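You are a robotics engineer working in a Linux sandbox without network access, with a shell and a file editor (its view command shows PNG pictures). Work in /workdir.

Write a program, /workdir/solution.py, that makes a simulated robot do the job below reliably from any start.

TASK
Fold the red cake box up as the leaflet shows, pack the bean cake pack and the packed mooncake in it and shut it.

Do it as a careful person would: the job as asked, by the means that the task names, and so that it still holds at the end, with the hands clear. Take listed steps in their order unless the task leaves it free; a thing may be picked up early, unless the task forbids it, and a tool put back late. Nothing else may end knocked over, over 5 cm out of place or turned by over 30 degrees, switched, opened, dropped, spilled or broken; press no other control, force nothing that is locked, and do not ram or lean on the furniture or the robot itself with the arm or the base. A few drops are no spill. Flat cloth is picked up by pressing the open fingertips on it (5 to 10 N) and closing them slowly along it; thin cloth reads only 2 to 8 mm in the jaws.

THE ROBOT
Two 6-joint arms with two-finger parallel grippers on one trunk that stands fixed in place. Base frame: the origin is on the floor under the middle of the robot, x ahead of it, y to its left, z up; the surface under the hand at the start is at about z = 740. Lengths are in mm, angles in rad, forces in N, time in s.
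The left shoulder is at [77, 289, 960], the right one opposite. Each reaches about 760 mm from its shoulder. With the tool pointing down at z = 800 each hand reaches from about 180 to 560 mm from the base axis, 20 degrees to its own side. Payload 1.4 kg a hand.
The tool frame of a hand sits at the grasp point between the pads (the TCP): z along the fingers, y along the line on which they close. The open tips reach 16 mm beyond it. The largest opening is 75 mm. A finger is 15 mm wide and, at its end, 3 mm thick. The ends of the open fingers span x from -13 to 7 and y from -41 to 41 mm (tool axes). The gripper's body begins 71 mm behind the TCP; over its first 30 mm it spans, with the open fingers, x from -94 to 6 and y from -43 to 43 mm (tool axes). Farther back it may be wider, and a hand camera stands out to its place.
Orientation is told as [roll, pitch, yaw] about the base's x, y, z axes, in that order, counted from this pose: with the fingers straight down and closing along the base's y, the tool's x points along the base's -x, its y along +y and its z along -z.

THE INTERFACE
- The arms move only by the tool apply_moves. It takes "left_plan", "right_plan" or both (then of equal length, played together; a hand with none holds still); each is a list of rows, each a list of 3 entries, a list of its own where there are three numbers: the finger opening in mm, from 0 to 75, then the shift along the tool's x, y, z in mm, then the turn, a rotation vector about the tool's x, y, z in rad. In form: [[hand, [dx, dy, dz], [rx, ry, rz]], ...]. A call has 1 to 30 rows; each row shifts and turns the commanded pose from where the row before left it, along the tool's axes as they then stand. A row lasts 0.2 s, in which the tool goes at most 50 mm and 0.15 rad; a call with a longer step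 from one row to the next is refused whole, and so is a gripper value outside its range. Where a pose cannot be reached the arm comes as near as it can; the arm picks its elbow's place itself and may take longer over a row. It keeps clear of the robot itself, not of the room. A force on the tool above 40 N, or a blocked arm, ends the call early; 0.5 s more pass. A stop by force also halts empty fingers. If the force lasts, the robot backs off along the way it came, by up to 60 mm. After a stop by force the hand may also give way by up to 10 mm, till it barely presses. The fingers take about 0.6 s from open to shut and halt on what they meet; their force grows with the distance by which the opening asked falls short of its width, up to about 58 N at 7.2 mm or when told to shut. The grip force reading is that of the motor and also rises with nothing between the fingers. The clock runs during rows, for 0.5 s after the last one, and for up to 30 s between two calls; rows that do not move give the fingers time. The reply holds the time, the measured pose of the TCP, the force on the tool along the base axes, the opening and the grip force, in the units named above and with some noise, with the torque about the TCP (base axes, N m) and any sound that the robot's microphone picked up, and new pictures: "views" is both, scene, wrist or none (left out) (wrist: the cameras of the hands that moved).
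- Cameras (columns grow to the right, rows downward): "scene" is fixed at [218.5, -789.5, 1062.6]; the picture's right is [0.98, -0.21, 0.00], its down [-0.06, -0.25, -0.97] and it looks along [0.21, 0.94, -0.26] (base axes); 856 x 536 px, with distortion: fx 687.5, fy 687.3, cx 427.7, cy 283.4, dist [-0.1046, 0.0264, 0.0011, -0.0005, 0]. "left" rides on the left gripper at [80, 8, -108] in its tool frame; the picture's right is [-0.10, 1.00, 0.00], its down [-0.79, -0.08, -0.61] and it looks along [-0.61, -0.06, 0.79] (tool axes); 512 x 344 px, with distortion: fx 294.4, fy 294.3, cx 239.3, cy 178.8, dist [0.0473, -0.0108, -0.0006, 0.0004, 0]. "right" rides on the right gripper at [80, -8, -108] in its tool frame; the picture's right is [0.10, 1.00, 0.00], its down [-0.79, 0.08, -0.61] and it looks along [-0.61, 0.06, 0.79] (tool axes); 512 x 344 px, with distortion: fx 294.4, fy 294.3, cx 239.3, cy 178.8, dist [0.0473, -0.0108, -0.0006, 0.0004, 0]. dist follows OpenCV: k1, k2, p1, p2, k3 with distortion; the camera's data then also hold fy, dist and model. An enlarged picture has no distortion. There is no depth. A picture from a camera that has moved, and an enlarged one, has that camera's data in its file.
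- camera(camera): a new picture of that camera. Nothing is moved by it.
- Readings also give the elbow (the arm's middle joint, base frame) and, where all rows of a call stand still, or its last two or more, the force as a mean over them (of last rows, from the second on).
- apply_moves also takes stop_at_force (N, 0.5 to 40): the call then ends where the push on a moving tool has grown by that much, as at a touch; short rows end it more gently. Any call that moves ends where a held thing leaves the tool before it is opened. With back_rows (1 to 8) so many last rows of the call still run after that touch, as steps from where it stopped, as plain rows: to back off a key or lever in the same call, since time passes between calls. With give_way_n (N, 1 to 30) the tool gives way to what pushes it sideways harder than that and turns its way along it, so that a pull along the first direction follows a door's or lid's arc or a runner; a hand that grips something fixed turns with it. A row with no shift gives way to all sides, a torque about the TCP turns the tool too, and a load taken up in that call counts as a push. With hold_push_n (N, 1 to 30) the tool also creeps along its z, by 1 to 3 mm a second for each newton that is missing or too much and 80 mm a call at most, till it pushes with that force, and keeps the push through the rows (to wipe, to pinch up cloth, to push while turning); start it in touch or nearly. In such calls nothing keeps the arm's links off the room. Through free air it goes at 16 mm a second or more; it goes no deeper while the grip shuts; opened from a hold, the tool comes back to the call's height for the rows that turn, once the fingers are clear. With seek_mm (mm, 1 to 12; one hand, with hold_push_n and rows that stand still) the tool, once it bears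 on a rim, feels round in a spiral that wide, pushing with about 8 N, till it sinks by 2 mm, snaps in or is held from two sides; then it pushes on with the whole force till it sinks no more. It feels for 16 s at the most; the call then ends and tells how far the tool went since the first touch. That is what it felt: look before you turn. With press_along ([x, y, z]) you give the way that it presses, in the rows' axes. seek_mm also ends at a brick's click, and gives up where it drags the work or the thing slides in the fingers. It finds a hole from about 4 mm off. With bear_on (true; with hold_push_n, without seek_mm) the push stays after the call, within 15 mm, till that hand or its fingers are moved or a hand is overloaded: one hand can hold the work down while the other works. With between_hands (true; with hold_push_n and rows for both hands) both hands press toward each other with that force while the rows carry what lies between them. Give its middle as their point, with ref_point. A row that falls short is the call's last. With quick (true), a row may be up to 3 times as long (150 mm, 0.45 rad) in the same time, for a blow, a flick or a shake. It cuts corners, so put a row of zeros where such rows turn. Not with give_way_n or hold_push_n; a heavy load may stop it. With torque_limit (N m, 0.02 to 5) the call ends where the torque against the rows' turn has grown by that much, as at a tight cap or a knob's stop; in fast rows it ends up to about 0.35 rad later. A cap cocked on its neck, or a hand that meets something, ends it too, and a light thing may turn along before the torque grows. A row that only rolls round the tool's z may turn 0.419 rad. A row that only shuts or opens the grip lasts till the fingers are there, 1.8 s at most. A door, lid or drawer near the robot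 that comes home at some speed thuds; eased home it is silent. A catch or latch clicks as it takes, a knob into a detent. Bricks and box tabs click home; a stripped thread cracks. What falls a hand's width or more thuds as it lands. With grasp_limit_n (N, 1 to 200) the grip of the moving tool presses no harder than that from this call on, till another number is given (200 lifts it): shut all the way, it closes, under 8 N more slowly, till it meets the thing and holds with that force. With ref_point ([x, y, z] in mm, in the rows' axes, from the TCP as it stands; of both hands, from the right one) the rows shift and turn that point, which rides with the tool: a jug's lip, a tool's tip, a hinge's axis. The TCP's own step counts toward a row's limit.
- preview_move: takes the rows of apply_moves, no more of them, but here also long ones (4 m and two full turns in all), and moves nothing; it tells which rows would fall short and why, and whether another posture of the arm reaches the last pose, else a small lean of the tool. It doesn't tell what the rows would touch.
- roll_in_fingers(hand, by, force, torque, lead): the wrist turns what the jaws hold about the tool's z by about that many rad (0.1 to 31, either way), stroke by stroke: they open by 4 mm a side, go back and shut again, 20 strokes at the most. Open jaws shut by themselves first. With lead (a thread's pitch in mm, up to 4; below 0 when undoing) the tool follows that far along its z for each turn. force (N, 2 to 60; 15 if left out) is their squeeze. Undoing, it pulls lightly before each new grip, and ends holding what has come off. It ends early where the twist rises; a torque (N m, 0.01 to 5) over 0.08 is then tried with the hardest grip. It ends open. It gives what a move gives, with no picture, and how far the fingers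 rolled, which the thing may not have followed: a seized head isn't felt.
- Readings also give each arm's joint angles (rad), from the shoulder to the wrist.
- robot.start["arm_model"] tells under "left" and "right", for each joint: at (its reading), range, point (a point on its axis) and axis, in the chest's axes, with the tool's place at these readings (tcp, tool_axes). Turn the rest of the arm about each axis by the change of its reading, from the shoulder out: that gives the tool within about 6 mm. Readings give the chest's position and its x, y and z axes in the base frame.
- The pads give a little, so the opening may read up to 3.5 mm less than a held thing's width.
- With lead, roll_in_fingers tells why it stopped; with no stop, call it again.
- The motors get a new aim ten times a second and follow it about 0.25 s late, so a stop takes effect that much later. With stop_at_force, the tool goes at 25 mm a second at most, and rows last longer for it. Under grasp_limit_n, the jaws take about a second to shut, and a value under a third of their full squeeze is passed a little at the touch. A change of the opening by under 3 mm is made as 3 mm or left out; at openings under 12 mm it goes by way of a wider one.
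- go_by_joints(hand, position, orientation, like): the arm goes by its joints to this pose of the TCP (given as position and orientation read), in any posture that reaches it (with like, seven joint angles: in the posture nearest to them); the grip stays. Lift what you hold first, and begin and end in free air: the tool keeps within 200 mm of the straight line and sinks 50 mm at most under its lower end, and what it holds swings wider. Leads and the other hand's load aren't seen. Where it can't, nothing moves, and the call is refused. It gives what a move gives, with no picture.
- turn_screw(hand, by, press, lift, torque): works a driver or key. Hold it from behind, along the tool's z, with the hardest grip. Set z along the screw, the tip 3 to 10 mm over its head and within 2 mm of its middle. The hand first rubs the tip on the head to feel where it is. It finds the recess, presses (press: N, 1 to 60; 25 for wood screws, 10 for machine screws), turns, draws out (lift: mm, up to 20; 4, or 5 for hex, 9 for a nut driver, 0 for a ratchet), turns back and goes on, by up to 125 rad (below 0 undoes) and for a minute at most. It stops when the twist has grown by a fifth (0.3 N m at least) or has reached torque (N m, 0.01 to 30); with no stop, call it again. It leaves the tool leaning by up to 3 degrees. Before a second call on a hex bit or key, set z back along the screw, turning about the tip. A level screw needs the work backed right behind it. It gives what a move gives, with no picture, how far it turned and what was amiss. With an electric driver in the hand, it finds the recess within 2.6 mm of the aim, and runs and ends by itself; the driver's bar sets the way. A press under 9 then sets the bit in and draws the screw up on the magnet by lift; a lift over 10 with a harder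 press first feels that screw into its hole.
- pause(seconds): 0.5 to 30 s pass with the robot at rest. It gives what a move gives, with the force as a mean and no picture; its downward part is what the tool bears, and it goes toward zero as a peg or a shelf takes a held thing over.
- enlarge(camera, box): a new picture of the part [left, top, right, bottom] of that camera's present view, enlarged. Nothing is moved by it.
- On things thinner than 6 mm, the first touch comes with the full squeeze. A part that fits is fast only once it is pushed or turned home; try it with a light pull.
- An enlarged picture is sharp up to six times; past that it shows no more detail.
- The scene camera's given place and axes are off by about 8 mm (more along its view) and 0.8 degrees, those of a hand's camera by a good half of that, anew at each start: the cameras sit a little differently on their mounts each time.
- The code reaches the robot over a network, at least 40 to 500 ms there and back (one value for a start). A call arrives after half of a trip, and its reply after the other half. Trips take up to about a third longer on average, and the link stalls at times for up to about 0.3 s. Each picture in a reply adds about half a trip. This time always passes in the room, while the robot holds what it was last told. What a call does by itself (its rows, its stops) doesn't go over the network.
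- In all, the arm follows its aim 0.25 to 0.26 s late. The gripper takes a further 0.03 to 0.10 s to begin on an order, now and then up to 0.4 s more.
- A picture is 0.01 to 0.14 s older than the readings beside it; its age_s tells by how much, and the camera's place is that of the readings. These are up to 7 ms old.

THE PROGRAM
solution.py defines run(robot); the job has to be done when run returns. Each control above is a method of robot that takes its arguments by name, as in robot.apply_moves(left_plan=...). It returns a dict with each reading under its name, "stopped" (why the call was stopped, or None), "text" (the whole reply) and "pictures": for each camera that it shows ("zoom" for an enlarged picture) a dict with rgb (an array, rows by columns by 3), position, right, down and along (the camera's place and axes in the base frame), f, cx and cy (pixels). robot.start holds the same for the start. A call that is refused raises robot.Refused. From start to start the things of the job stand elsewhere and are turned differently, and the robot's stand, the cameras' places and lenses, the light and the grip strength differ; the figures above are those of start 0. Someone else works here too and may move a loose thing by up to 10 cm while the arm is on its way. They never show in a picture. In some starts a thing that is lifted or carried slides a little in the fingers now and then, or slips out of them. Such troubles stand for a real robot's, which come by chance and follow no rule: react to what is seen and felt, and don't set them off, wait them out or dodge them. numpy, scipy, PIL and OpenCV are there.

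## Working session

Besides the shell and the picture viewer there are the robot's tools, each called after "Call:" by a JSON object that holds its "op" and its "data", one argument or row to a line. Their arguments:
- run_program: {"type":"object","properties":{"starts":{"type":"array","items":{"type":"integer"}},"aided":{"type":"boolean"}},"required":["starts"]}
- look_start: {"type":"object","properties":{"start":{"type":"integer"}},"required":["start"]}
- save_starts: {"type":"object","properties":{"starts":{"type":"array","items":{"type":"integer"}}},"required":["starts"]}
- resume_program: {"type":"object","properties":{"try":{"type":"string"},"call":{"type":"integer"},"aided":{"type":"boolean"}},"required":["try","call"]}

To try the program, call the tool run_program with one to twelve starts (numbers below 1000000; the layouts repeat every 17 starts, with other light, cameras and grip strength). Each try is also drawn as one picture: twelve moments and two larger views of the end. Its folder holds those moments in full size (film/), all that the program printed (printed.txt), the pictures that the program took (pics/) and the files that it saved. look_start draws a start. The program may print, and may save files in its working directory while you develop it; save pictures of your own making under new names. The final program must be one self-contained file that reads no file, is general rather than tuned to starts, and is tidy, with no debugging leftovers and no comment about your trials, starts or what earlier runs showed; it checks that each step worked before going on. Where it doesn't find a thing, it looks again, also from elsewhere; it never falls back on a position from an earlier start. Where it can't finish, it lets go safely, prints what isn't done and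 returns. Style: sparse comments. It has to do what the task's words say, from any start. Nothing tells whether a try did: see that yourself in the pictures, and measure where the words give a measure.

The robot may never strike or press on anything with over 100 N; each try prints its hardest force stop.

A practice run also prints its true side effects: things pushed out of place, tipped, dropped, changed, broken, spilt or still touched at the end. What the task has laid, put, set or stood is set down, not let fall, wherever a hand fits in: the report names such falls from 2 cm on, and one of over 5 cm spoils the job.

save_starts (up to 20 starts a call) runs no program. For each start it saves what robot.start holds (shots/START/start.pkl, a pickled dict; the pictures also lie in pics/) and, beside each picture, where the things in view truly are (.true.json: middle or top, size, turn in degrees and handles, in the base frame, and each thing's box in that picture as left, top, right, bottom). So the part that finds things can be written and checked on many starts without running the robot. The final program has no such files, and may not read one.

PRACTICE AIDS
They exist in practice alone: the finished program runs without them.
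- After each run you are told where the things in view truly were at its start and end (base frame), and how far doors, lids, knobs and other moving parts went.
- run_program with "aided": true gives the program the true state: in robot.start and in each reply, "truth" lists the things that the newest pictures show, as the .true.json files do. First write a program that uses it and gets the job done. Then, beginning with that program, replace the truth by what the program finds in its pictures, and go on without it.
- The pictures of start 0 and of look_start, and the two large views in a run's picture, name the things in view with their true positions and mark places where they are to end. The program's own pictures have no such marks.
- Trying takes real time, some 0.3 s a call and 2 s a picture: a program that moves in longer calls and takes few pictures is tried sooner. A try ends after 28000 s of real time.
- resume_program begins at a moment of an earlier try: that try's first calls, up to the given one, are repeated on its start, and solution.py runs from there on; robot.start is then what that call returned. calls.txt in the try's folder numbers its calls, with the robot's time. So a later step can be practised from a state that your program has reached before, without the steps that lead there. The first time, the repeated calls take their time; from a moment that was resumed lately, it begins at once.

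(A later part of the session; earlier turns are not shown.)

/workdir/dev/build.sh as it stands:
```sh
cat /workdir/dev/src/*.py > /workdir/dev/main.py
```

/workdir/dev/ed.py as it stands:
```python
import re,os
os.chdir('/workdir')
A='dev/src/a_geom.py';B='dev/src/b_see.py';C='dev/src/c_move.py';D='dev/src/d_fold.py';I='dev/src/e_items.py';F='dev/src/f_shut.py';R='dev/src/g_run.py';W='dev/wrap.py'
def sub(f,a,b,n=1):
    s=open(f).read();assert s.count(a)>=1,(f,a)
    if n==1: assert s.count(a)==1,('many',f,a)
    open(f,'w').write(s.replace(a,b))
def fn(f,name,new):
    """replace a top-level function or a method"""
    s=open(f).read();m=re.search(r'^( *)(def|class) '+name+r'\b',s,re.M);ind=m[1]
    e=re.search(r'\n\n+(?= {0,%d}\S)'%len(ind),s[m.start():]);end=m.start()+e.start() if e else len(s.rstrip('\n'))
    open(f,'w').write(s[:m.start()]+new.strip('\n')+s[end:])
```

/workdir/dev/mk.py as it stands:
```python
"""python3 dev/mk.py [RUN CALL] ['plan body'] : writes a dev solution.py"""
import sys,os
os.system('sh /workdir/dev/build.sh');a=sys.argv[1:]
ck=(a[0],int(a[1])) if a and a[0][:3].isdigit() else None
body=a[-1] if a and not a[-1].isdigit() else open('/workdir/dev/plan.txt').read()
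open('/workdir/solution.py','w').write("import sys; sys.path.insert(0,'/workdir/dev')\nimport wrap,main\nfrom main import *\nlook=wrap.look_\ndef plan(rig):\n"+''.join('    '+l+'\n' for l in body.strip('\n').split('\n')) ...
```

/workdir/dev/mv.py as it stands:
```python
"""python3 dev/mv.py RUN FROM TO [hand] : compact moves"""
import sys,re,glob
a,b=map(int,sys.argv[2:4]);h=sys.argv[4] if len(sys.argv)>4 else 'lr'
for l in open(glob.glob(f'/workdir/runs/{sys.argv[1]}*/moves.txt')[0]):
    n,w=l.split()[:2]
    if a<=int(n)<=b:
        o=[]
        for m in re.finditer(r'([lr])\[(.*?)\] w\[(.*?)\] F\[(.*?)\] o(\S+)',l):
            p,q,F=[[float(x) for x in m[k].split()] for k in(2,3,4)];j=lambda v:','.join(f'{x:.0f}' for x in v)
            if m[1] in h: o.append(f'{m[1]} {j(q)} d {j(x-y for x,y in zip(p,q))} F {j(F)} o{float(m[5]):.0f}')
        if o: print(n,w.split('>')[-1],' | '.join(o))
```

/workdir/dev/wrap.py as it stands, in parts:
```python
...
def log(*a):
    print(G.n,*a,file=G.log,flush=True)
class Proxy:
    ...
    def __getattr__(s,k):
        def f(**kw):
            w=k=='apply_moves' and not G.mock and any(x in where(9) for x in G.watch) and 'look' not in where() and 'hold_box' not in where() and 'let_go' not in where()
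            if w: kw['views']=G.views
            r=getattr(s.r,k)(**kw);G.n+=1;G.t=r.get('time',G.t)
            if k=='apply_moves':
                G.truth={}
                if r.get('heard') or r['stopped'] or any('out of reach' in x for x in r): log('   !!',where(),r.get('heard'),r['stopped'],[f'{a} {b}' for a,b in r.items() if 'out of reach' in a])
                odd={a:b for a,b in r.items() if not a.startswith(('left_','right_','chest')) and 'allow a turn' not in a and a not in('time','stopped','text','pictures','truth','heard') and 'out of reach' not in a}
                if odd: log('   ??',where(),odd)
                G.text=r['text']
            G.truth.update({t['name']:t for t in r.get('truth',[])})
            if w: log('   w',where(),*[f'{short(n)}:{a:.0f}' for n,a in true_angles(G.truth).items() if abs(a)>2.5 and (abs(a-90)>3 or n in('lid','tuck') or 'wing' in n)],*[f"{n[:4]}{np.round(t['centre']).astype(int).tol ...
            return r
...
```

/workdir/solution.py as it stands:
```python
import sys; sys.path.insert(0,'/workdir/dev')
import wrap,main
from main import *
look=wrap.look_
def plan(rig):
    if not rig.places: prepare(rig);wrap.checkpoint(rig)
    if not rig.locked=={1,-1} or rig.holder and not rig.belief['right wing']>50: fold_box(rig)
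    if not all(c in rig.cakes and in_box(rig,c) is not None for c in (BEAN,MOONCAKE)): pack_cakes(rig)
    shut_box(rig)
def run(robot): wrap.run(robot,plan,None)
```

Call:
{"op": "run_program", "data": {
  "starts": [19,25,30,31,28,22],
  "aided": true
}}

```text
start 19: the program ran to its end; ended at 953 s after 457 calls; force stops 0; side effects: none; picture: runs/098_start19/film.png
truly, at the start (base frame, mm): red cake box middle [383.0, 148.0, 741.0], turned -70.0 degrees; bean cake pack middle [421.0, -172.0, 750.0], turned -59.0 degrees; red cake box inside top [387.0, 149.0, 743.0], turned -70.0 degrees; packed mooncake middle [596.0, -10.0, 751.0], turned 10.0 degrees; red cake box front wall middle [294.0, 115.0, 741.0], turned to 0.0 degrees (shut 90.0, open 0.0); red cake box left outer wall middle [341.0, 263.0, 741.0], turned to 0.0 degrees (shut 90.0, open 0.0); red cake box left front ear middle [256.0, 221.0, 741.0], turned to -0.0 degrees (shut 90.0, open 0.0); red cake box back wall middle [473.0, 181.0, 741.0], turned to -0.0 degrees (shut 90.0, open 0.0); red cake box left wall top middle [328.0, 298.0, 741.0], turned to 0.0 degrees (shut 90.0, open 0.0); yellow t-shirt middle [527.0, -456.0, 766.0], its own corners (two of the hem, then the upper outer ends) [[545.0, -464.0, 741.0], [511.0, -405.0, 741.0], [489.0, -369.0, 745.0], [593.0, -529.0, 741.0]], the middle of its top edge [527.0, -341.0, 741.0], 24% lying open; red cake box left back ear middle [432.0, 286.0, 741.0], turned to 0.0 degrees (shut 90.0, open 0.0); red cake box right outer wall middle [425.0, 33.0, 741.0], turned to 0.0 degrees (shut 90.0, open 0.0); red cake box right front ear middle [333.0, 10.0, 741.0], turned to -0.0 degrees (shut 90.0, open 0.0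); red cake box left inner wall middle [315.0, 333.0, 741.0], turned to 0.0 degrees (shut 90.0, open 0.0); red cake box right back ear middle [510.0, 75.0, 741.0], turned to 0.0 degrees (shut 90.0, open 0.0); red cake box right wall top middle [438.0, -2.0, 741.0], turned to 0.0 degrees (shut 90.0, open 0.0)
truly, at the end (base frame, mm): red cake box middle [370.0, 66.0, 741.0], turned -82.0 degrees; red cake box left wall top middle [359.0, 150.0, 809.0], turned to 93.0 degrees (shut 90.0, open 0.0); red cake box right wall top middle [382.0, -18.0, 810.0], turned to 90.1 degrees (shut 90.0, open 0.0); red cake box left outer wall middle [358.0, 154.0, 776.0], turned to 89.6 degrees (shut 90.0, open 0.0); red cake box left lid wing middle [360.0, 142.0, 782.0], turned to 90.7 degrees (shut 90.0, open 0.0); red cake box left inner wall middle [359.0, 147.0, 776.0], turned to 86.4 degrees (shut 90.0, open 0.0); red cake box right outer wall middle [383.0, -22.0, 776.0], turned to 89.6 degrees (shut 90.0, open 0.0); red cake box right lid wing middle [382.0, -10.0, 782.0], turned to 90.4 degrees (shut 90.0, open 0.0); red cake box right inner wall middle [382.0, -15.0, 776.0], turned to 89.3 degrees (shut 90.0, open 0.0); red cake box lid middle [371.0, 66.0, 807.0], turned to 91.1 degrees (shut 90.0, open 0.0); red cake box front wall middle [309.0, 57.0, 775.0], turned to 89.2 degrees (shut 90.0, open 0.0); red cake box tuck flap middle [312.0, 58.0, 774.0], turned to 88.5 degrees (shut 90.0, open 0.0); red cake box back wall middle [431.0, 75.0, 776.0], turned to 91.1 degrees (shut 90.0, open 0.0); yellow t-shirt middle [527.0, -456.0, 766.0], its own corners (two of the hem, then the upper outer ends) [[545.0, -464.0, 741.0], [511.0, -405.0, 741.0], [489.0, -369.0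, 745.0], [593.0, -529.0, 741.0]], the middle of its top edge [527.0, -341.0, 741.0], 24% lying open
truly, parts that move: red cake box front wall turns from 90 (shut) to 0 (open) degrees: 0 at the start, 0 to 160.8 on the way, 89.2 at the end; red cake box left outer wall turns from 90 (shut) to 0 (open) degrees: 0 at the start, -0.1 to 90.4 on the way, 89.6 at the end; red cake box left front ear turns from 90 (shut) to 0 (open) degrees: -0 at the start, -76.2 to 171.3 on the way, 89.5 at the end; red cake box back wall turns from 90 (shut) to 0 (open) degrees: -0 at the start, -0 to 150.1 on the way, 91.1 at the end; red cake box left wall top turns from 90 (shut) to 0 (open) degrees: 0 at the start, 0 to 98.3 on the way, 93 at the end; red cake box left back ear turns from 90 (shut) to 0 (open) degrees: 0 at the start, -32.3 to 172 on the way, 89.6 at the end; red cake box right outer wall turns from 90 (shut) to 0 (open) degrees: 0 at the start, 0 to 90.5 on the way, 89.6 at the end; red cake box right front ear turns from 90 (shut) to 0 (open) degrees: -0 at the start, -76.2 to 172 on the way, 89.5 at the end
calls 457 t 952.8 real 2290

start 25: the program ran to its end; ended at 808 s after 334 calls; force stops 0; side effects: gift front is still touched; picture: runs/098_start25/film.png
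truly, at the start (base frame, mm): red cake box middle [222.0, 234.0, 741.0], turned -84.0 degrees; bean cake pack middle [267.0, -43.0, 750.0], turned -3.0 degrees; red cake box inside top [226.0, 235.0, 743.0], turned -84.0 degrees; packed mooncake middle [356.0, 37.0, 751.0], turned 10.0 degrees; red cake box right inner wall middle [243.0, 39.0, 741.0], turned to 0.0 degrees (shut 90.0, open 0.0); red cake box right wall top middle [239.0, 75.0, 741.0], turned to 0.0 degrees (shut 90.0, open 0.0); red cake box right outer wall middle [235.0, 112.0, 741.0], turned to 0.0 degrees (shut 90.0, open 0.0); red cake box right back ear middle [327.0, 132.0, 741.0], turned to 0.0 degrees (shut 90.0, open 0.0); red cake box left back ear middle [304.0, 356.0, 741.0], turned to 0.0 degrees (shut 90.0, open 0.0); red cake box left inner wall middle [201.0, 430.0, 741.0], turned to 0.0 degrees (shut 90.0, open 0.0); red cake box left lid wing middle [400.0, 356.0, 741.0], turned to 0.0 degrees (shut 90.0, open 0.0); red cake box left wall top middle [205.0, 393.0, 741.0], turned to 0.0 degrees (shut 90.0, open 0.0); red cake box right lid wing middle [422.0, 152.0, 741.0], turned to 0.0 degrees (shut 90.0, open 0.0); red cake box left outer wall middle [209.0, 356.0, 741.0], turned to 0.0 degrees (shut 90.0, open 0.0); red cake box back wall middle [317.0, 244.0, 741.0], turned to -0.0 degrees (shut 90.0, open 0.0); red cake box lid middle [410.0, 254.0, 741.0], turned to -0.0 degrees (shut 90.0, open 0.0)
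truly, at the end (base frame, mm): red cake box middle [423.0, 122.0, 742.0], turned -89.0 degrees; red cake box inside top [427.0, 122.0, 743.0], turned -89.0 degrees; packed mooncake middle [508.0, -375.0, 751.0], turned 0.0 degrees; red cake box front wall middle [362.0, 121.0, 775.0], turned to 90.1 degrees (shut 90.0, open 0.0); red cake box left front ear middle [346.0, 229.0, 774.0], turned to -31.7 degrees (shut 90.0, open 0.0); red cake box left outer wall middle [421.0, 244.0, 742.0], turned to 0.4 degrees (shut 90.0, open 0.0); red cake box left wall top middle [421.0, 282.0, 742.0], turned to 0.0 degrees (shut 90.0, open 0.0); red cake box back wall middle [487.0, 123.0, 776.0], turned to 85.5 degrees (shut 90.0, open 0.0); red cake box left back ear middle [495.0, 234.0, 773.0], turned to -19.4 degrees (shut 90.0, open 0.0); red cake box left lid wing middle [484.0, 224.0, 870.0], turned to 19.1 degrees (shut 90.0, open 0.0); red cake box left inner wall middle [420.0, 318.0, 742.0], turned to -0.1 degrees (shut 90.0, open 0.0); red cake box lid middle [493.0, 123.0, 869.0], turned to 1.1 degrees (shut 90.0, open 0.0); red cake box right front ear middle [365.0, 9.0, 774.0], turned to 3.0 degrees (shut 90.0, open 0.0); red cake box right back ear middle [461.0, 39.0, 776.0], turned to 93.6 degrees (shut 90.0, open 0.0); red cake box right outer wall middle [425.0, -1.0, 743.0], turned to 2.3 degrees (shut 90.0, open 0.0); red cake box right lid wing middle [491.0, 21.0, 870.0], turned to 7.4 degrees (shut 90.0, open 0.0)
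truly, parts that move: red cake box right inner wall turns from 90 (shut) to 0 (open) degrees: 0 at the start, 0 to 138.7 on the way, 78.6 at the end; red cake box right wall top turns from 90 (shut) to 0 (open) degrees: 0 at the start, 0 to 69.8 on the way, 31.5 at the end; red cake box right outer wall turns from 90 (shut) to 0 (open) degrees: 0 at the start, 0 to 90.7 on the way, 2.3 at the end; red cake box right back ear turns from 90 (shut) to 0 (open) degrees: 0 at the start, -40.4 to 172 on the way, 93.6 at the end; red cake box left back ear turns from 90 (shut) to 0 (open) degrees: 0 at the start, -40.4 to 0.7 on the way, -19.4 at the end; red cake box left inner wall turns from 90 (shut) to 0 (open) degrees: 0 at the start, -0.2 to 0 on the way, -0.1 at the end; red cake box left lid wing turns from 90 (shut) to 0 (open) degrees: 0 at the start, 0 to 50.3 on the way, 19.1 at the end; red cake box left wall top turns from 90 (shut) to 0 (open) degrees: 0 at the start, 0 to 0.3 on the way, 0 at the end
locking the right side: stopped in row 9 (right hand): the arm was blocked; the commanded pose is now the measured one
TROUBLE locking the right side ['fold_box', 'ensure']
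calls 334 t 806.8 real 1869

start 30: the program ran to its end; ended at 650 s after 294 calls; force stops 0; side effects: gift front is still touched; picture: runs/098_start30/film.png
truly, at the start (base frame, mm): red cake box middle [431.0, 265.0, 741.0], turned -81.0 degrees; bean cake pack middle [468.0, -48.0, 750.0], turned -32.0 degrees; red cake box inside top [435.0, 266.0, 743.0], turned -81.0 degrees; packed mooncake middle [363.0, -38.0, 751.0], turned -28.0 degrees; red cake box left front ear middle [320.0, 361.0, 741.0], turned to -0.0 degrees (shut 90.0, open 0.0); red cake box front wall middle [337.0, 250.0, 741.0], turned to 0.0 degrees (shut 90.0, open 0.0); red cake box left outer wall middle [411.0, 386.0, 741.0], turned to 0.0 degrees (shut 90.0, open 0.0); red cake box left wall top middle [405.0, 423.0, 741.0], turned to 0.0 degrees (shut 90.0, open 0.0); yellow t-shirt middle [577.0, -406.0, 766.0], its own corners (two of the hem, then the upper outer ends) [[595.0, -414.0, 741.0], [561.0, -356.0, 741.0], [539.0, -319.0, 745.0], [643.0, -479.0, 741.0]], the middle of its top edge [576.0, -291.0, 741.0], 24% lying open; red cake box right front ear middle [356.0, 139.0, 741.0], turned to -0.0 degrees (shut 90.0, open 0.0); red cake box left inner wall middle [399.0, 459.0, 741.0], turned to 0.0 degrees (shut 90.0, open 0.0); red cake box right outer wall middle [451.0, 144.0, 741.0], turned to 0.0 degrees (shut 90.0, open 0.0); red cake box left back ear middle [505.0, 391.0, 741.0], turned to 0.0 degrees (shut 90.0, open 0.0); red cake box back wall middle [525.0, 281.0, 741.0], turned to -0.0 degrees (shut 90.0, open 0.0); red cake box right wall top middle [457.0, 107.0, 741.0], turned to 0.0 degrees (shut 90.0, open 0.0); red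 cake box right back ear middle [542.0, 169.0, 741.0], turned to 0.0 degrees (shut 90.0, open 0.0)
truly, at the end (base frame, mm): red cake box middle [423.0, 112.0, 742.0], turned -90.0 degrees; bean cake pack middle [459.0, -262.0, 750.0], turned -2.0 degrees; red cake box inside top [427.0, 112.0, 743.0], turned -90.0 degrees; packed mooncake middle [333.0, -257.0, 751.0], turned -2.0 degrees; red cake box front wall middle [361.0, 112.0, 775.0], turned to 89.5 degrees (shut 90.0, open 0.0); red cake box left front ear middle [345.0, 219.0, 774.0], turned to -34.7 degrees (shut 90.0, open 0.0); red cake box left outer wall middle [423.0, 234.0, 742.0], turned to 0.0 degrees (shut 90.0, open 0.0); red cake box left wall top middle [423.0, 272.0, 742.0], turned to 0.8 degrees (shut 90.0, open 0.0); red cake box right front ear middle [388.0, 29.0, 774.0], turned to 94.4 degrees (shut 90.0, open 0.0); red cake box back wall middle [498.0, 112.0, 773.0], turned to 66.2 degrees (shut 90.0, open 0.0); red cake box left back ear middle [502.0, 224.0, 769.0], turned to -11.0 degrees (shut 90.0, open 0.0); red cake box left inner wall middle [423.0, 308.0, 742.0], turned to 0.4 degrees (shut 90.0, open 0.0); red cake box right inner wall middle [423.0, -43.0, 824.0], turned to 20.4 degrees (shut 90.0, open 0.0); red cake box right back ear middle [472.0, 26.0, 783.0], turned to 88.6 degrees (shut 90.0, open 0.0); red cake box right outer wall middle [423.0, -2.0, 765.0], turned to 42.8 degrees (shut 90.0, open 0.0); red cake box left lid wing middle [537.0, 211.0, 860.0], turned to 26.7 degrees (shut 90.0, open 0.0)
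truly, parts that move: red cake box left front ear turns from 90 (shut) to 0 (open) degrees: -0 at the start, -69.9 to -0 on the way, -34.7 at the end; red cake box front wall turns from 90 (shut) to 0 (open) degrees: 0 at the start, 0 to 159.1 on the way, 89.5 at the end; red cake box left outer wall turns from 90 (shut) to 0 (open) degrees: 0 at the start, 0 to 0.1 on the way, 0 at the end; red cake box left wall top turns from 90 (shut) to 0 (open) degrees: 0 at the start, 0 to 0.9 on the way, 0.8 at the end; red cake box right front ear turns from 90 (shut) to 0 (open) degrees: -0 at the start, -69.9 to 172 on the way, 94.4 at the end; red cake box left inner wall turns from 90 (shut) to 0 (open) degrees: 0 at the start, -0.1 to 0.4 on the way, 0.4 at the end; red cake box right outer wall turns from 90 (shut) to 0 (open) degrees: 0 at the start, 0 to 90.5 on the way, 42.8 at the end; red cake box left back ear turns from 90 (shut) to 0 (open) degrees: 0 at the start, -31.2 to 8.7 on the way, -11 at the end
setting the bean cake pack aside: the bean cake pack is out of sight
setting the packed mooncake aside: the packed mooncake is out of sight
TROUBLE standing the back wall up ['fold_box', 'ensure', '<lambda>', 'build_side', 'ensure']
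calls 294 t 648.8 real 1332

start 31: the program ran to its end; ended at 719 s after 334 calls; force stops 1, the hardest at 54 N; side effects: gift front is still touched; picture: runs/098_start31/film.png
truly, at the start (base frame, mm): red cake box middle [288.0, 208.0, 741.0], turned -67.0 degrees; bean cake pack middle [301.0, -202.0, 750.0], turned 52.0 degrees; red cake box inside top [291.0, 210.0, 743.0], turned -67.0 degrees; packed mooncake middle [252.0, -75.0, 751.0], turned 11.0 degrees; yellow t-shirt middle [427.0, -456.0, 766.0], its own corners (two of the hem, then the upper outer ends) [[445.0, -464.0, 741.0], [411.0, -406.0, 741.0], [389.0, -369.0, 745.0], [493.0, -529.0, 741.0]], the middle of its top edge [426.0, -341.0, 741.0], 24% lying open; red cake box back wall middle [376.0, 245.0, 741.0], turned to -0.0 degrees (shut 90.0, open 0.0); red cake box lid middle [463.0, 281.0, 741.0], turned to -0.0 degrees (shut 90.0, open 0.0); red cake box left back ear middle [331.0, 348.0, 741.0], turned to 0.0 degrees (shut 90.0, open 0.0); red cake box right back ear middle [418.0, 141.0, 741.0], turned to 0.0 degrees (shut 90.0, open 0.0); red cake box left lid wing middle [424.0, 376.0, 741.0], turned to 0.0 degrees (shut 90.0, open 0.0); red cake box right lid wing middle [503.0, 187.0, 741.0], turned to 0.0 degrees (shut 90.0, open 0.0); red cake box left outer wall middle [241.0, 321.0, 741.0], turned to 0.0 degrees (shut 90.0, open 0.0); red cake box right outer wall middle [335.0, 95.0, 741.0], turned to 0.0 degrees (shut 90.0, open 0.0); red cake box tuck flap middle [546.0, 316.0, 741.0], turned to -0.0 degrees (shut 90.0, open 0.0); red cake box left wall top middle [226.0, 355.0, 741.0], turned to 0.0 degrees (shut 90.0, open 0.0);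 red cake box right wall top middle [349.0, 60.0, 741.0], turned to 0.0 degrees (shut 90.0, open 0.0)
truly, at the end (base frame, mm): red cake box middle [422.0, 115.0, 742.0], turned -90.0 degrees; bean cake pack middle [392.0, -254.0, 750.0], turned -1.0 degrees; red cake box inside top [426.0, 115.0, 743.0], turned -90.0 degrees; packed mooncake middle [499.0, -272.0, 751.0], turned -91.0 degrees; red cake box front wall middle [361.0, 114.0, 775.0], turned to 90.2 degrees (shut 90.0, open 0.0); red cake box left front ear middle [345.0, 222.0, 774.0], turned to -32.5 degrees (shut 90.0, open 0.0); red cake box left outer wall middle [422.0, 237.0, 742.0], turned to 0.2 degrees (shut 90.0, open 0.0); red cake box right front ear middle [389.0, 32.0, 774.0], turned to 94.7 degrees (shut 90.0, open 0.0); red cake box left wall top middle [421.0, 274.0, 742.0], turned to 0.6 degrees (shut 90.0, open 0.0); red cake box back wall middle [487.0, 115.0, 775.0], turned to 84.1 degrees (shut 90.0, open 0.0); red cake box left back ear middle [495.0, 226.0, 773.0], turned to -18.7 degrees (shut 90.0, open 0.0); red cake box left lid wing middle [489.0, 215.0, 870.0], turned to 22.6 degrees (shut 90.0, open 0.0); red cake box lid middle [500.0, 115.0, 868.0], turned to -2.6 degrees (shut 90.0, open 0.0); red cake box left inner wall middle [421.0, 311.0, 742.0], turned to 0.3 degrees (shut 90.0, open 0.0); red cake box right back ear middle [460.0, 27.0, 777.0], turned to 84.2 degrees (shut 90.0, open 0.0); red cake box right outer wall middle [423.0, -6.0, 754.0], turned to 22.0 degrees (shut 90.0, open 0.0)
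truly, parts that move: red cake box back wall turns from 90 (shut) to 0 (open) degrees: -0 at the start, -0 to 151.7 on the way, 84.1 at the end; red cake box lid turns from 90 (shut) to 0 (open) degrees: -0 at the start, -10.4 to 4.5 on the way, -2.6 at the end; red cake box left back ear turns from 90 (shut) to 0 (open) degrees: 0 at the start, -38.3 to 6.1 on the way, -18.7 at the end; red cake box right back ear turns from 90 (shut) to 0 (open) degrees: 0 at the start, -38.3 to 172 on the way, 84.2 at the end; red cake box left lid wing turns from 90 (shut) to 0 (open) degrees: 0 at the start, 0 to 55.5 on the way, 22.6 at the end; red cake box right lid wing turns from 90 (shut) to 0 (open) degrees: 0 at the start, 0 to 10.9 on the way, 1.4 at the end; red cake box left outer wall turns from 90 (shut) to 0 (open) degrees: 0 at the start, -0.1 to 0.3 on the way, 0.2 at the end; red cake box right outer wall turns from 90 (shut) to 0 (open) degrees: 0 at the start, -0.1 to 90.5 on the way, 22 at the end
moving the blank: left hand out of reach, approached as far as the arm can: row 2 (row 2: the arm would meet the robot's body; short by 15.0 mm and 0.07 rad)
locking the right side: stopped in row 3 (right hand): the force on the tool passed its limit at 54 N (the readings are from after the stop); the commanded pose is now the measured one
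TROUBLE locking the right side ['fold_box', 'ensure']
calls 334 t 718.2 real 1691

start 28: the program ran to its end; ended at 779 s after 375 calls; force stops 0; side effects: none; picture: runs/098_start28/film.png
truly, at the start (base frame, mm): red cake box middle [298.0, -2.0, 741.0], turned -90.0 degrees; bean cake pack middle [460.0, -225.0, 750.0], turned -129.0 degrees; red cake box inside top [302.0, -2.0, 743.0], turned -90.0 degrees; packed mooncake middle [354.0, -341.0, 751.0], turned 140.0 degrees; red cake box left outer wall middle [297.0, 121.0, 741.0], turned to 0.0 degrees (shut 90.0, open 0.0); red cake box front wall middle [202.0, -2.0, 741.0], turned to 0.0 degrees (shut 90.0, open 0.0); red cake box left front ear middle [202.0, 110.0, 741.0], turned to -0.0 degrees (shut 90.0, open 0.0); red cake box left wall top middle [296.0, 158.0, 741.0], turned to 0.0 degrees (shut 90.0, open 0.0); red cake box back wall middle [393.0, -1.0, 741.0], turned to -0.0 degrees (shut 90.0, open 0.0); red cake box left back ear middle [391.0, 112.0, 741.0], turned to 0.0 degrees (shut 90.0, open 0.0); red cake box left inner wall middle [296.0, 195.0, 741.0], turned to 0.0 degrees (shut 90.0, open 0.0); red cake box right outer wall middle [298.0, -124.0, 741.0], turned to 0.0 degrees (shut 90.0, open 0.0); red cake box right front ear middle [204.0, -115.0, 741.0], turned to -0.0 degrees (shut 90.0, open 0.0); red cake box right back ear middle [393.0, -113.0, 741.0], turned to 0.0 degrees (shut 90.0, open 0.0); red cake box right wall top middle [299.0, -161.0, 741.0], turned to 0.0 degrees (shut 90.0, open 0.0); red cake box lid middle [487.0, 0.0, 741.0], turned to -0.0 degrees (shut 90.0, open 0.0)
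truly, at the end (base frame, mm): red cake box middle [399.0, 72.0, 741.0], turned -91.0 degrees; bean cake pack middle [406.0, 101.0, 753.0], turned 178.0 degrees; red cake box inside top [403.0, 72.0, 743.0], turned -91.0 degrees; packed mooncake middle [402.0, 45.0, 754.0], turned 89.0 degrees; red cake box left lid wing middle [470.0, 172.0, 870.0], turned to -4.3 degrees (shut 90.0, open 0.0); red cake box left wall top middle [401.0, 157.0, 809.0], turned to 93.7 degrees (shut 90.0, open 0.0); red cake box left outer wall middle [401.0, 160.0, 776.0], turned to 89.6 degrees (shut 90.0, open 0.0); red cake box left inner wall middle [401.0, 153.0, 776.0], turned to 85.7 degrees (shut 90.0, open 0.0); red cake box tuck flap middle [472.0, 70.0, 959.0], turned to 1.1 degrees (shut 90.0, open 0.0); red cake box right lid wing middle [463.0, -32.0, 870.0], turned to 1.4 degrees (shut 90.0, open 0.0); red cake box right wall top middle [397.0, -14.0, 809.0], turned to 92.7 degrees (shut 90.0, open 0.0); red cake box right outer wall middle [397.0, -17.0, 776.0], turned to 89.6 degrees (shut 90.0, open 0.0); red cake box lid middle [466.0, 70.0, 869.0], turned to -3.8 degrees (shut 90.0, open 0.0); red cake box right inner wall middle [397.0, -10.0, 776.0], turned to 86.7 degrees (shut 90.0, open 0.0); red cake box right back ear middle [431.0, -14.0, 774.0], turned to 89.5 degrees (shut 90.0, open 0.0); red cake box front wall middle [338.0, 73.0, 775.0], turned to 89.6 degrees (shut 90.0, open 0.0)
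truly, parts that move: red cake box left outer wall turns from 90 (shut) to 0 (open) degrees: 0 at the start, -0.1 to 90.4 on the way, 89.6 at the end; red cake box front wall turns from 90 (shut) to 0 (open) degrees: 0 at the start, 0 to 159.3 on the way, 89.6 at the end; red cake box left front ear turns from 90 (shut) to 0 (open) degrees: -0 at the start, -70.4 to 172 on the way, 89.5 at the end; red cake box left wall top turns from 90 (shut) to 0 (open) degrees: 0 at the start, 0 to 98.3 on the way, 93.7 at the end; red cake box back wall turns from 90 (shut) to 0 (open) degrees: -0 at the start, -0 to 149.1 on the way, 89.4 at the end; red cake box left back ear turns from 90 (shut) to 0 (open) degrees: 0 at the start, -28.4 to 172 on the way, 89.5 at the end; red cake box left inner wall turns from 90 (shut) to 0 (open) degrees: 0 at the start, -0.2 to 105.3 on the way, 85.7 at the end; red cake box right outer wall turns from 90 (shut) to 0 (open) degrees: 0 at the start, 0 to 90.4 on the way, 89.6 at the end
TROUBLE the packed mooncake is not to be found ['pack_cakes', 'pack', 'ensure', 'packed', 'set_aside', 'ensure', 'handy', 'locate']
calls 375 t 778.4 real 1823

start 22: the program ran to its end; ended at 704 s after 357 calls; force stops 0; side effects: none; picture: runs/098_start22/film.png
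truly, at the start (base frame, mm): red cake box middle [271.0, 136.0, 741.0], turned -88.0 degrees; bean cake pack middle [502.0, -81.0, 750.0], turned 90.0 degrees; red cake box inside top [275.0, 136.0, 743.0], turned -88.0 degrees; packed mooncake middle [364.0, -229.0, 751.0], turned 138.0 degrees; red cake box back wall middle [367.0, 138.0, 741.0], turned to -0.0 degrees (shut 90.0, open 0.0); red cake box right outer wall middle [275.0, 13.0, 741.0], turned to 0.0 degrees (shut 90.0, open 0.0); red cake box right back ear middle [368.0, 26.0, 741.0], turned to 0.0 degrees (shut 90.0, open 0.0); red cake box front wall middle [176.0, 133.0, 741.0], turned to 0.0 degrees (shut 90.0, open 0.0); red cake box right wall top middle [276.0, -24.0, 741.0], turned to 0.0 degrees (shut 90.0, open 0.0); red cake box left outer wall middle [268.0, 258.0, 741.0], turned to 0.0 degrees (shut 90.0, open 0.0); red cake box left back ear middle [362.0, 251.0, 741.0], turned to 0.0 degrees (shut 90.0, open 0.0); red cake box right front ear middle [180.0, 20.0, 741.0], turned to -0.0 degrees (shut 90.0, open 0.0); red cake box lid middle [460.0, 141.0, 741.0], turned to -0.0 degrees (shut 90.0, open 0.0); red cake box right inner wall middle [277.0, -61.0, 741.0], turned to 0.0 degrees (shut 90.0, open 0.0); yellow t-shirt middle [427.0, -506.0, 766.0], its own corners (two of the hem, then the upper outer ends) [[445.0, -514.0, 741.0], [411.0, -456.0, 741.0], [389.0, -419.0, 745.0], [493.0, -579.0, 741.0]], the middle of its top edge [426.0, -391.0, 741.0], 24% lying open; red cake box right lid wing middle [464.0, 39.0, 741.0], turned to 0.0 degrees (shut 90.0, open 0.0)
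truly, at the end (base frame, mm): red cake box middle [383.0, 74.0, 741.0], turned -89.0 degrees; bean cake pack middle [388.0, 111.0, 753.0], turned 0.0 degrees; red cake box inside top [387.0, 74.0, 743.0], turned -89.0 degrees; packed mooncake middle [386.0, 47.0, 754.0], turned 92.0 degrees; red cake box left lid wing middle [443.0, 177.0, 870.0], turned to 3.1 degrees (shut 90.0, open 0.0); red cake box left wall top middle [381.0, 159.0, 809.0], turned to 93.7 degrees (shut 90.0, open 0.0); red cake box left outer wall middle [381.0, 162.0, 776.0], turned to 89.6 degrees (shut 90.0, open 0.0); red cake box right lid wing middle [449.0, -27.0, 870.0], turned to 1.3 degrees (shut 90.0, open 0.0); red cake box right wall top middle [385.0, -12.0, 809.0], turned to 93.0 degrees (shut 90.0, open 0.0); red cake box tuck flap middle [449.0, 75.0, 960.0], turned to 0.5 degrees (shut 90.0, open 0.0); red cake box right outer wall middle [385.0, -15.0, 776.0], turned to 89.6 degrees (shut 90.0, open 0.0); red cake box right inner wall middle [385.0, -8.0, 776.0], turned to 86.4 degrees (shut 90.0, open 0.0); red cake box lid middle [447.0, 75.0, 869.0], turned to -1.0 degrees (shut 90.0, open 0.0); red cake box right back ear middle [419.0, -11.0, 774.0], turned to 89.5 degrees (shut 90.0, open 0.0); red cake box front wall middle [322.0, 72.0, 775.0], turned to 89.8 degrees (shut 90.0, open 0.0); yellow t-shirt middle [427.0, -506.0, 766.0], its own corners (two of the hem, then the upper outer ends) [[445.0, -514.0, 741.0], [411.0, -456.0, 741.0], [389.0, -419.0, 745.0], [493.0, -579.0, 741.0]], the middle of its top edge [426.0, -391.0, 741.0], 24% lying open
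truly, parts that move: red cake box back wall turns from 90 (shut) to 0 (open) degrees: -0 at the start, -0 to 150.7 on the way, 89.4 at the end; red cake box right outer wall turns from 90 (shut) to 0 (open) degrees: 0 at the start, 0 to 90.5 on the way, 89.6 at the end; red cake box right back ear turns from 90 (shut) to 0 (open) degrees: 0 at the start, -34.6 to 172 on the way, 89.5 at the end; red cake box front wall turns from 90 (shut) to 0 (open) degrees: 0 at the start, 0 to 159.5 on the way, 89.8 at the end; red cake box right wall top turns from 90 (shut) to 0 (open) degrees: 0 at the start, 0 to 99.6 on the way, 93 at the end; red cake box left outer wall turns from 90 (shut) to 0 (open) degrees: 0 at the start, -0.1 to 90.3 on the way, 89.6 at the end; red cake box left back ear turns from 90 (shut) to 0 (open) degrees: 0 at the start, -34.6 to 172 on the way, 89.5 at the end; red cake box right front ear turns from 90 (shut) to 0 (open) degrees: -0 at the start, -71.8 to 172 on the way, 89.5 at the end
TROUBLE the packed mooncake is not to be found ['pack_cakes', 'pack', 'ensure', 'packed', 'set_aside', 'ensure', 'handy', 'locate']
calls 357 t 704.1 real 1681
```

```bash
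cd /workdir
for r in 25 30 31; do echo == $r; grep -E 'raise_back|fold_ear|nudge|bend_outer|roll_side' runs/098_start$r/log.txt | sed 's/>look//; s/tuck:[^ ]* //; s/ l[fb]e:[^ ]*//g; s/ lwin:[^ ]*//; s/ front:\(89\|90\)//; s/ lr .*\] / /; s/(the readings.*//' | cut -c1-150 | head -13; done
```

```text
== 25
194 raise_back front:80? back:90? lid:3 rfe:-32 rbe:-22 11s
211 fold_ear back:76 rfe:-32 rbe:96(91) 2s
218 fold_ear front:91 back:76 rfe:98~4(95) rbe:96(91) 2s
235 bend_outer front:91 back:76 rfe:95~3 rbe:94(91) rout:42 rinn:31~3(23) 2s
241 nudge_back front:91 back:92 rfe:95~3 rbe:94(91) rout:42? rinn:31~3(23) 1s
248    !! roll_side None stopped in row 6 (right hand): the held thing left the tool; the commanded pose is now the measured one []
248    ?? roll_side {'stopped in row 6 (right hand)': 'the held thing left the tool; the commanded pose is now the measured one'}
262 roll_side front:91 back:91(84) lid:-8(0) rfe:95~3(90) rbe:94(89) rout:47? rtop:29~5? rinn:79~5(71) 8s
272    !! roll_side None stopped in row 9 (right hand): the arm was blocked; the commanded pose is now the measured one []
272    ?? roll_side {'stops so far': 1, 'stopped in row 9 (right hand)': 'the arm was blocked; the commanded pose is now the measured one'}
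292    ?? roll_side>swing_side_up {'stops so far': 1}
293    ?? roll_side>swing_side_up {'stops so far': 1}
294    ?? roll_side {'stops so far': 1}
== 30
229 raise_back d[-5  8  1]? back:84? lid:-5? lout:-7(0) linn:4~8(0) rfe:-35 rbe:-16? 13s
246 fold_ear front:88 back:67 lid:-5(-8) lout:-6(0) ltop:4~7(1) linn:3~7(0) rfe:-35 rbe:92(89) rwin:-4? 3s
253 fold_ear back:66 lid:-6(-8) lout:-6(0) ltop:4~7(1) linn:3~7 rfe:94~4 rbe:92(89) rwin:-4? 3s
270 bend_outer back:66 lid:-6? lout:-6(0) ltop:5~7(1) rfe:93~3 rbe:91 rwin:-3? rout:41 rinn:30~3(20) 3s
276 nudge_back back:66 lid:-9? lout:-5(0) ltop:5~6(1) rfe:93~2 rbe:91 rwin:-3? rout:41 rinn:29~3(20) 2s
282 nudge_back back:66 lid:-9? lout:-5(0) ltop:4~6(1) rfe:93~2 rbe:91(89) rwin:-3? rout:41 rtop:3~3? rinn:28~2(20) 2s
288 nudge_back back:66 lid:-10? lout:-5(0) ltop:5~6(1) rfe:93 rbe:91(89) rwin:-3? rout:41 rtop:4~2? rinn:28~2(20) 4s
294 nudge_back back:66 lid:-10? lout:-5(0) ltop:5~6(1) rfe:93 rbe:91(89) rwin:-3? rout:41 rtop:5~2? rinn:27~2(20) 2s
== 31
184    ?? raise_back {'stops so far': 1}
185    ?? raise_back>press_on {'stops so far': 1}
186    ?? raise_back>press_on {'stops so far': 1}
187    ?? raise_back {'stops so far': 1}
188    ?? raise_back {'stops so far': 1}
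189    ?? raise_back {'stops so far': 1}
190    ?? raise_back {'stops so far': 1}
191    ?? raise_back>overfold {'stops so far': 1}
192    ?? raise_back>overfold {'stops so far': 1}
193    ?? raise_back>overfold {'stops so far': 1}
194    ?? raise_back>overfold {'stops so far': 1}
195    ?? raise_back>overfold {'stops so far': 1}
196    ?? raise_back>overfold {'stops so far': 1}
```

View /workdir/runs/098_start19/film.png

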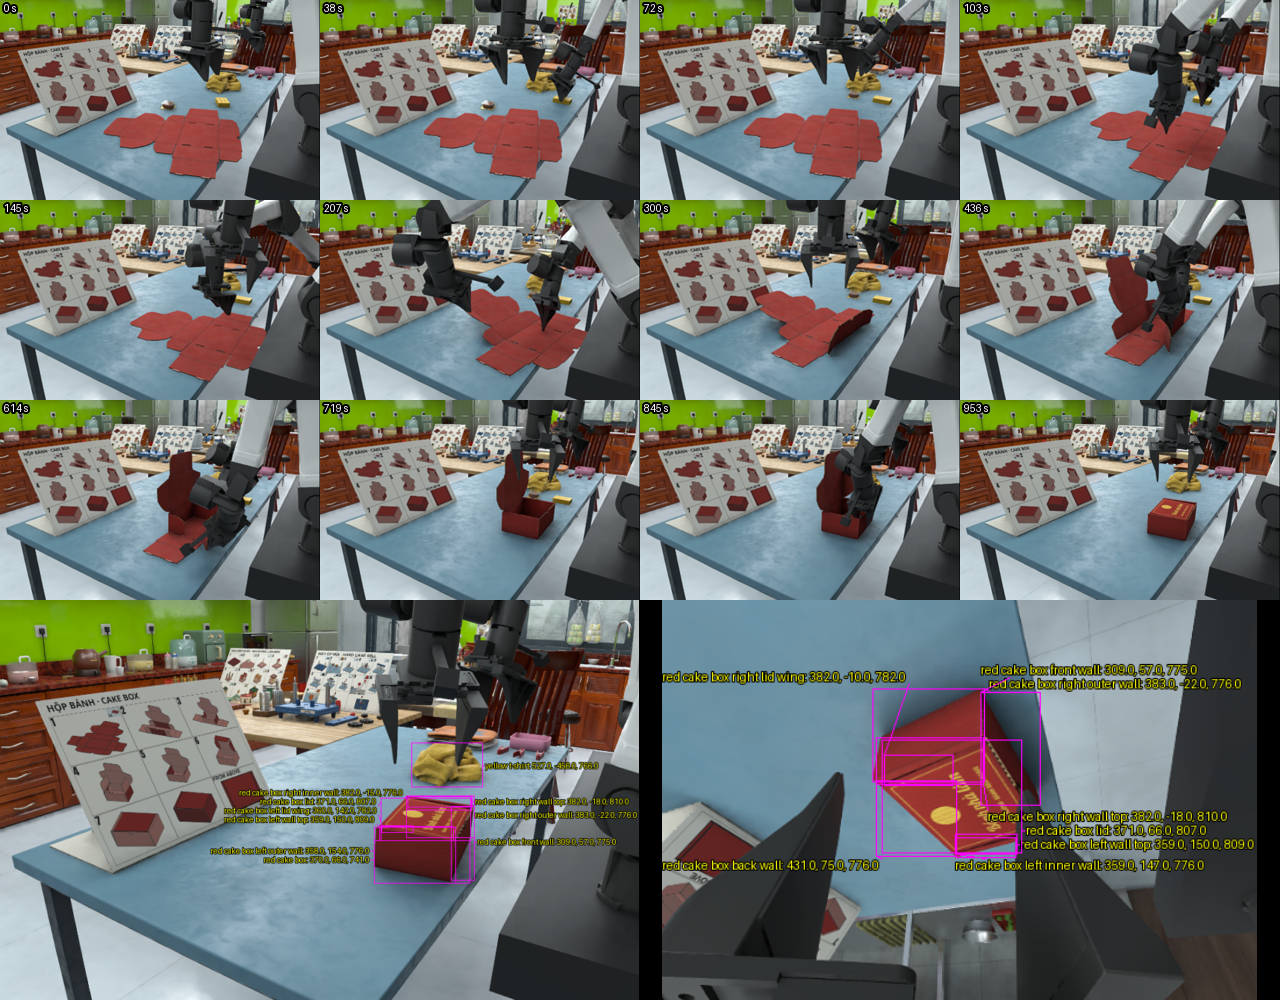

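```bash
cd /workdir; python3 - <<'E'
exec(open('dev/ed.py').read())
sub(W,"""and 'allow a turn' not in a and""","""and 'allow a turn' not in a and 'stop' not in a and""")
E
cat > dev/side.sh <<'E'
# sh dev/side.sh RUN_startN : wall angles up to the first lock
grep -E 'raise_back|fold_ear|nudge|bend_outer|roll_side' /workdir/runs/$1/log.txt | grep -v '??\|held thing' | sed 's/>look//; s/tuck:[^ ]* //; s/ l\(fe\|be\|win\|out\|top\|inn\):[^ ]*//g; s/ front:\(89\|90\|91\)//; s/ lr .*\] / /; s/(the readings.*//; s/ [0-9]*s$//' | cut -c1-140 | head -${2:-8}
E
for r in 31 19 22 28; do echo == $r; sh dev/side.sh 098_start$r 7; done; for r in 25 30 31 19; do echo == $r; python3 dev/mv.py 098_start$r 150 240 l | grep -A7 -B1 'overfold' | grep -E 'overfold|raise_back' | tail -9 | head -8; done
```

```text
== 31
201 raise_back front:80? back:88? rfe:-33 rbe:-22
218 fold_ear back:72 lid:-3 rfe:-33 rbe:95~2(90)
225 fold_ear front:92 back:72 lid:-3 rfe:100~5(94) rbe:95(90)
228 fold_ear front:92 back:72 lid:-3 rfe:98(94) rbe:95(90)
246 bend_outer front:92 back:73 lid:-3? rfe:97~3(94) rbe:93(90) rout:44 rinn:27~3(24)
252 nudge_back front:92 back:89 rfe:97~3(94) rbe:93(90) rout:44? rinn:27~3(24)
271 roll_side front:92 back:88 lid:-3 rfe:97~3(90) rbe:93(90) rout:49? rtop:51~11? rinn:57~11(70)
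== 19
198 raise_back front:88? back:86? rfe:-38 rbe:-16
215 fold_ear front:88 back:66 rfe:-38 rbe:94(90)
222 fold_ear front:88 back:66 rfe:96~3(93) rbe:94(90)
239 bend_outer front:88 back:66 rfe:95~3 rbe:93(90) rout:42 rinn:28~3(20)
245 nudge_back front:88 back:88 rfe:96~2 rbe:94(90) rout:42? rinn:27~3(20)
256    !! roll_side click, click None []
266 roll_side back:88 rfe:90 rbe:90? rout:90 rtop:92 rinn:87
== 22
156 raise_back front:83? back:87? rfe:-36 rbe:-18?
173 fold_ear back:71 rfe:-36 rbe:95(90)
180 fold_ear back:70 rfe:97~3(93) rbe:94(90)
197 bend_outer back:70 rfe:96~2 rbe:93(90) rout:42 rinn:26~3(11)
203 nudge_back back:89 lid:3 rfe:96~2 rbe:93(90) rout:42? rinn:25~3(11)
213    !! roll_side click, click None []
222 roll_side back:89 rfe:90 rbe:90? rout:90 rtop:92 rinn:87
== 28
164 raise_back front:88? back:84? rfe:-35 rbe:-13?
181 fold_ear back:64 rfe:-35 rbe:93(89)
188 fold_ear back:64 rfe:96~3 rbe:93(89)
205 bend_outer back:64 rfe:94~3 rbe:92(89) rout:41 rinn:30~3(19)
211 nudge_back back:86 rfe:94~3 rbe:92(89) rout:41? rinn:29~3(19)
217 nudge_back back:86 rfe:94~2 rbe:92(89) rout:41? rinn:29~3(19)
228    !! roll_side click, click None []
== 25
183 raise_back l 29,50,40 d -20,0,14 F 3,-2,-8 o0
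184 overfold l 23,50,34 d -15,0,17 F -5,-2,-10 o0
185 overfold l 22,50,33 d -16,0,15 F -5,-2,-10 o0
186 overfold l 21,50,31 d -16,0,16 F -7,-2,-14 o0
187 overfold l 20,50,30 d -17,0,16 F -6,-1,-14 o0
188 overfold l 19,50,28 d -18,0,16 F -6,-2,-16 o0
189 overfold l 19,50,27 d -19,0,16 F -8,-1,-19 o0
190 raise_back l 118,170,153 d 0,-3,0 F 4,3,0 o0
== 30
218 raise_back l 29,50,40 d 0,-1,3 F 1,-1,-5 o0
219 overfold l 27,50,38 d -4,-1,5 F -9,-0,-5 o0
220 overfold l 24,50,35 d -4,0,5 F -6,-2,-7 o0
221 overfold l 22,50,32 d -5,-2,6 F -5,1,-10 o0
222 overfold l 20,50,29 d -4,-2,6 F -5,0,-11 o0
223 overfold l 19,50,27 d -4,-2,7 F -4,1,-14 o0
224 overfold l 18,50,26 d -4,-2,6 F -8,0,-16 o0
225 raise_back l 117,169,153 d 3,2,-2 F 4,2,1 o0
== 31
190 raise_back l 29,50,40 d -14,0,9 F 2,-1,-6 o0
191 overfold l 24,50,34 d -10,0,14 F -5,-1,-9 o0
192 overfold l 23,50,33 d -13,0,12 F -4,-1,-8 o0
193 overfold l 21,50,31 d -12,1,12 F -5,-1,-11 o0
194 overfold l 20,50,29 d -13,0,11 F -6,-1,-12 o0
195 overfold l 18,50,27 d -13,0,11 F -8,-0,-15 o0
196 overfold l 17,50,25 d -13,0,10 F -7,-0,-18 o0
197 raise_back l 117,169,153 d -1,1,0 F 2,1,-1 o0
== 19
187 raise_back l 29,50,39 d -5,1,8 F 2,-0,-6 o0
188 overfold l 26,50,37 d -5,-2,10 F -7,-0,-6 o0
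189 overfold l 25,50,36 d -6,-1,9 F -7,-1,-8 o0
190 overfold l 23,50,34 d -6,0,9 F -6,-0,-10 o0
191 overfold l 22,50,32 d -7,0,9 F -8,-1,-13 o0
192 overfold l 21,50,31 d -7,0,9 F -7,0,-12 o0
193 overfold l 20,50,30 d -6,0,8 F -8,0,-16 o0
194 raise_back l 115,170,152 d 3,2,-4 F 4,3,-0 o0
```

```bash
cd /workdir; for r in 25:241 31:252 19:245 22:203 28:217; do n=${r#*:}; echo == $r $(grep "^$n " runs/098_start${r%:*}/log.txt | grep -o '\[.*\] d\[[^]]*\]'); python3 dev/mv.py 098_start${r%:*} $((n+2)) $((n+9)) rl | grep -E 'roll_side|swing' | cut -d' ' -f3- | head -6; done
```

```text
== 25:241 [410 118 0] d[-10 0 0]
r -22,-120,76 d -1,-26,-11 F 2,10,-3 o52 | l -57,37,39 d -1,2,-2 F 1,-2,-10 o2
r -22,-89,64 d -9,-7,-3 F 0,3,-9 o52 | l -57,37,39 d -1,3,-3 F -0,-3,-9 o2
r -22,-90,54 d -10,0,3 F 2,3,-9 o52 | l -57,37,39 d -2,3,-3 F 2,-1,-10 o2
r -22,-95,46 d -8,3,-5 F 1,-3,-6 o48 | l -57,37,39 d -1,4,-3 F 0,-0,-10 o2
r -21,-77,32 d -10,-9,-4 F 4,2,-1 o47 | l -57,37,39 d -2,3,-3 F 1,-0,-9 o2
r -22,-86,23 d -3,4,6 F -0,-3,1 o13 | l -57,37,39 d -1,2,-3 F -0,-0,-11 o2
== 31:252 [409 120 0] d[-11 11 1]
r -22,-120,76 d -2,4,-1 F 3,2,-0 o51 | l -53,35,39 d -5,0,-1 F 1,-1,-10 o2
r -22,-89,64 d -2,-4,-7 F -1,2,-7 o52 | l -53,35,39 d -5,0,-1 F 2,-0,-10 o2
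r -22,-90,54 d -5,-2,-13 F 0,-0,-5 o52 | l -53,35,39 d -5,2,-1 F 2,-0,-13 o2
r -22,-94,46 d -7,-7,-16 F 0,-2,-4 o49 | l -53,35,39 d -5,2,-1 F 1,2,-10 o2
r -22,-77,32 d -6,-12,-7 F 3,2,-2 o46 | l -53,35,39 d -5,2,-2 F 1,-0,-10 o2
r -22,-86,23 d 0,-1,2 F -0,-2,0 o15 | l -53,35,39 d -5,3,-2 F 1,-0,-11 o2
== 19:245 [415 116 0] d[9 1 0]
r -22,-120,75 d -2,4,-1 F 3,2,-2 o52 | l -64,39,38 d 3,0,1 F -0,-2,-9 o2
r -22,-89,64 d -3,-4,-9 F 0,2,-6 o52 | l -64,39,38 d 2,0,1 F 1,-0,-8 o2
r -22,-90,54 d -6,-1,-14 F 1,0,-4 o52 | l -64,39,38 d 3,2,0 F 1,-0,-7 o2
r -22,-94,46 d -7,0,-14 F 0,-3,-5 o47 | l -64,39,38 d 3,1,1 F 2,2,-9 o2
r -22,-77,31 d -4,-9,-7 F 3,2,-1 o47 | l -64,39,38 d 3,1,1 F 0,3,-10 o2
r -22,-86,23 d 2,3,4 F -1,-4,1 o15 | l -64,39,38 d 4,1,1 F 1,1,-8 o2
== 22:203 [412 117 0] d[14 -4 -1]
r -22,-120,76 d -4,3,-3 F 2,3,-1 o52 | l -58,40,38 d -4,1,-1 F 3,-1,-11 o2
r -22,-89,64 d -4,-4,-11 F -0,1,-4 o53 | l -58,40,38 d -4,1,-2 F 3,0,-9 o2
r -22,-90,54 d -4,1,-11 F 2,0,-6 o53 | l -58,40,38 d -3,1,-2 F 3,1,-10 o2
r -22,-94,46 d -6,1,-13 F 2,-2,-5 o48 | l -58,40,38 d -3,2,-2 F 1,3,-10 o2
r -22,-77,31 d -3,-9,-5 F 2,2,-1 o47 | l -58,39,38 d -4,3,-2 F 4,2,-9 o2
r -22,-86,23 d 3,5,7 F -1,-2,1 o15 | l -58,40,38 d -2,2,-1 F 2,-1,-12 o2
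== 28:217 [409 113 -1] d[-3 7 1]
r -22,-120,76 d -3,-1,-2 F 1,3,-1 o52 | l -57,40,39 d -3,2,-1 F 1,-0,-7 o2
r -22,-89,64 d -4,-2,-7 F -0,1,-5 o52 | l -57,40,39 d -3,2,-1 F -1,0,-7 o2
r -22,-90,54 d -6,-2,-11 F 0,0,-4 o52 | l -57,40,39 d -2,3,0 F -1,1,-10 o2
r -22,-94,46 d -7,-2,-12 F 1,-2,-5 o49 | l -57,40,39 d -3,3,-1 F -0,3,-7 o2
r -22,-77,31 d -3,-10,-4 F 2,2,-1 o46 | l -57,40,39 d -4,3,-1 F 1,3,-5 o2
r -22,-86,23 d 2,4,7 F -0,-2,2 o15 | l -57,40,39 d -1,2,0 F -1,-0,-12 o2
```

```bash
cd /workdir; python3 - <<'E'
exec(open('dev/ed.py').read())
sub(W,"if abs(a)>2.5 and (abs(a-90)>3 or n in('lid','tuck') or 'wing' in n)]","if abs(a)>2.5 and (abs(a-90)>3 or n in('lid','tuck','back','front') or 'wing' in n)]")
E
python3 dev/mk.py 098_start31 246 'wrap.G.watch=("roll_side","bend_outer","nudge_back")
nudge_back(rig,RIGHT)
def swing(rig,s):
    rig.go({s: [Way(sided(s, SIDE_U, 260, 60, 0, 0, -30), opening=0), sided(s, SIDE_U, 245, 15, 0, 0, -50)]})
    ways = [on_side(s, *way) for way in (((0, 12, 30), 28, 52, 0, 1), ((15, 15, 38), 25, 50, 0, 2), ((30, 16, 36), 22, 47, 10, 2),((45, 14, 33), 19, 42, 35, 2), ((60, 13, 33), 19, 38, 52, 2), ((75, 14, 33), 19, 35, 52, 2), ((90, 14, 33), 19, 35, 52, 2))]
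    rig.work(s, [sided(s, SIDE_U, 205, 7, 0, 0, -50)] + ways[:3], 8, 0.8, step=10, smooth=True)
    for w in ways[3:]: rig.work(s,w,8,.8,step=10,smooth=True)
    rig.belief.expect({"right outer":(88,3),"right top":(14,6),"right inner":(33,8),"back":(rig.belief["back"],4),"right front ear":(90,2),"right back ear":(90,2)})
    rig.glance()
main.swing_side_up=swing
roll_side(rig,RIGHT)'
```

```text
(no output)
```

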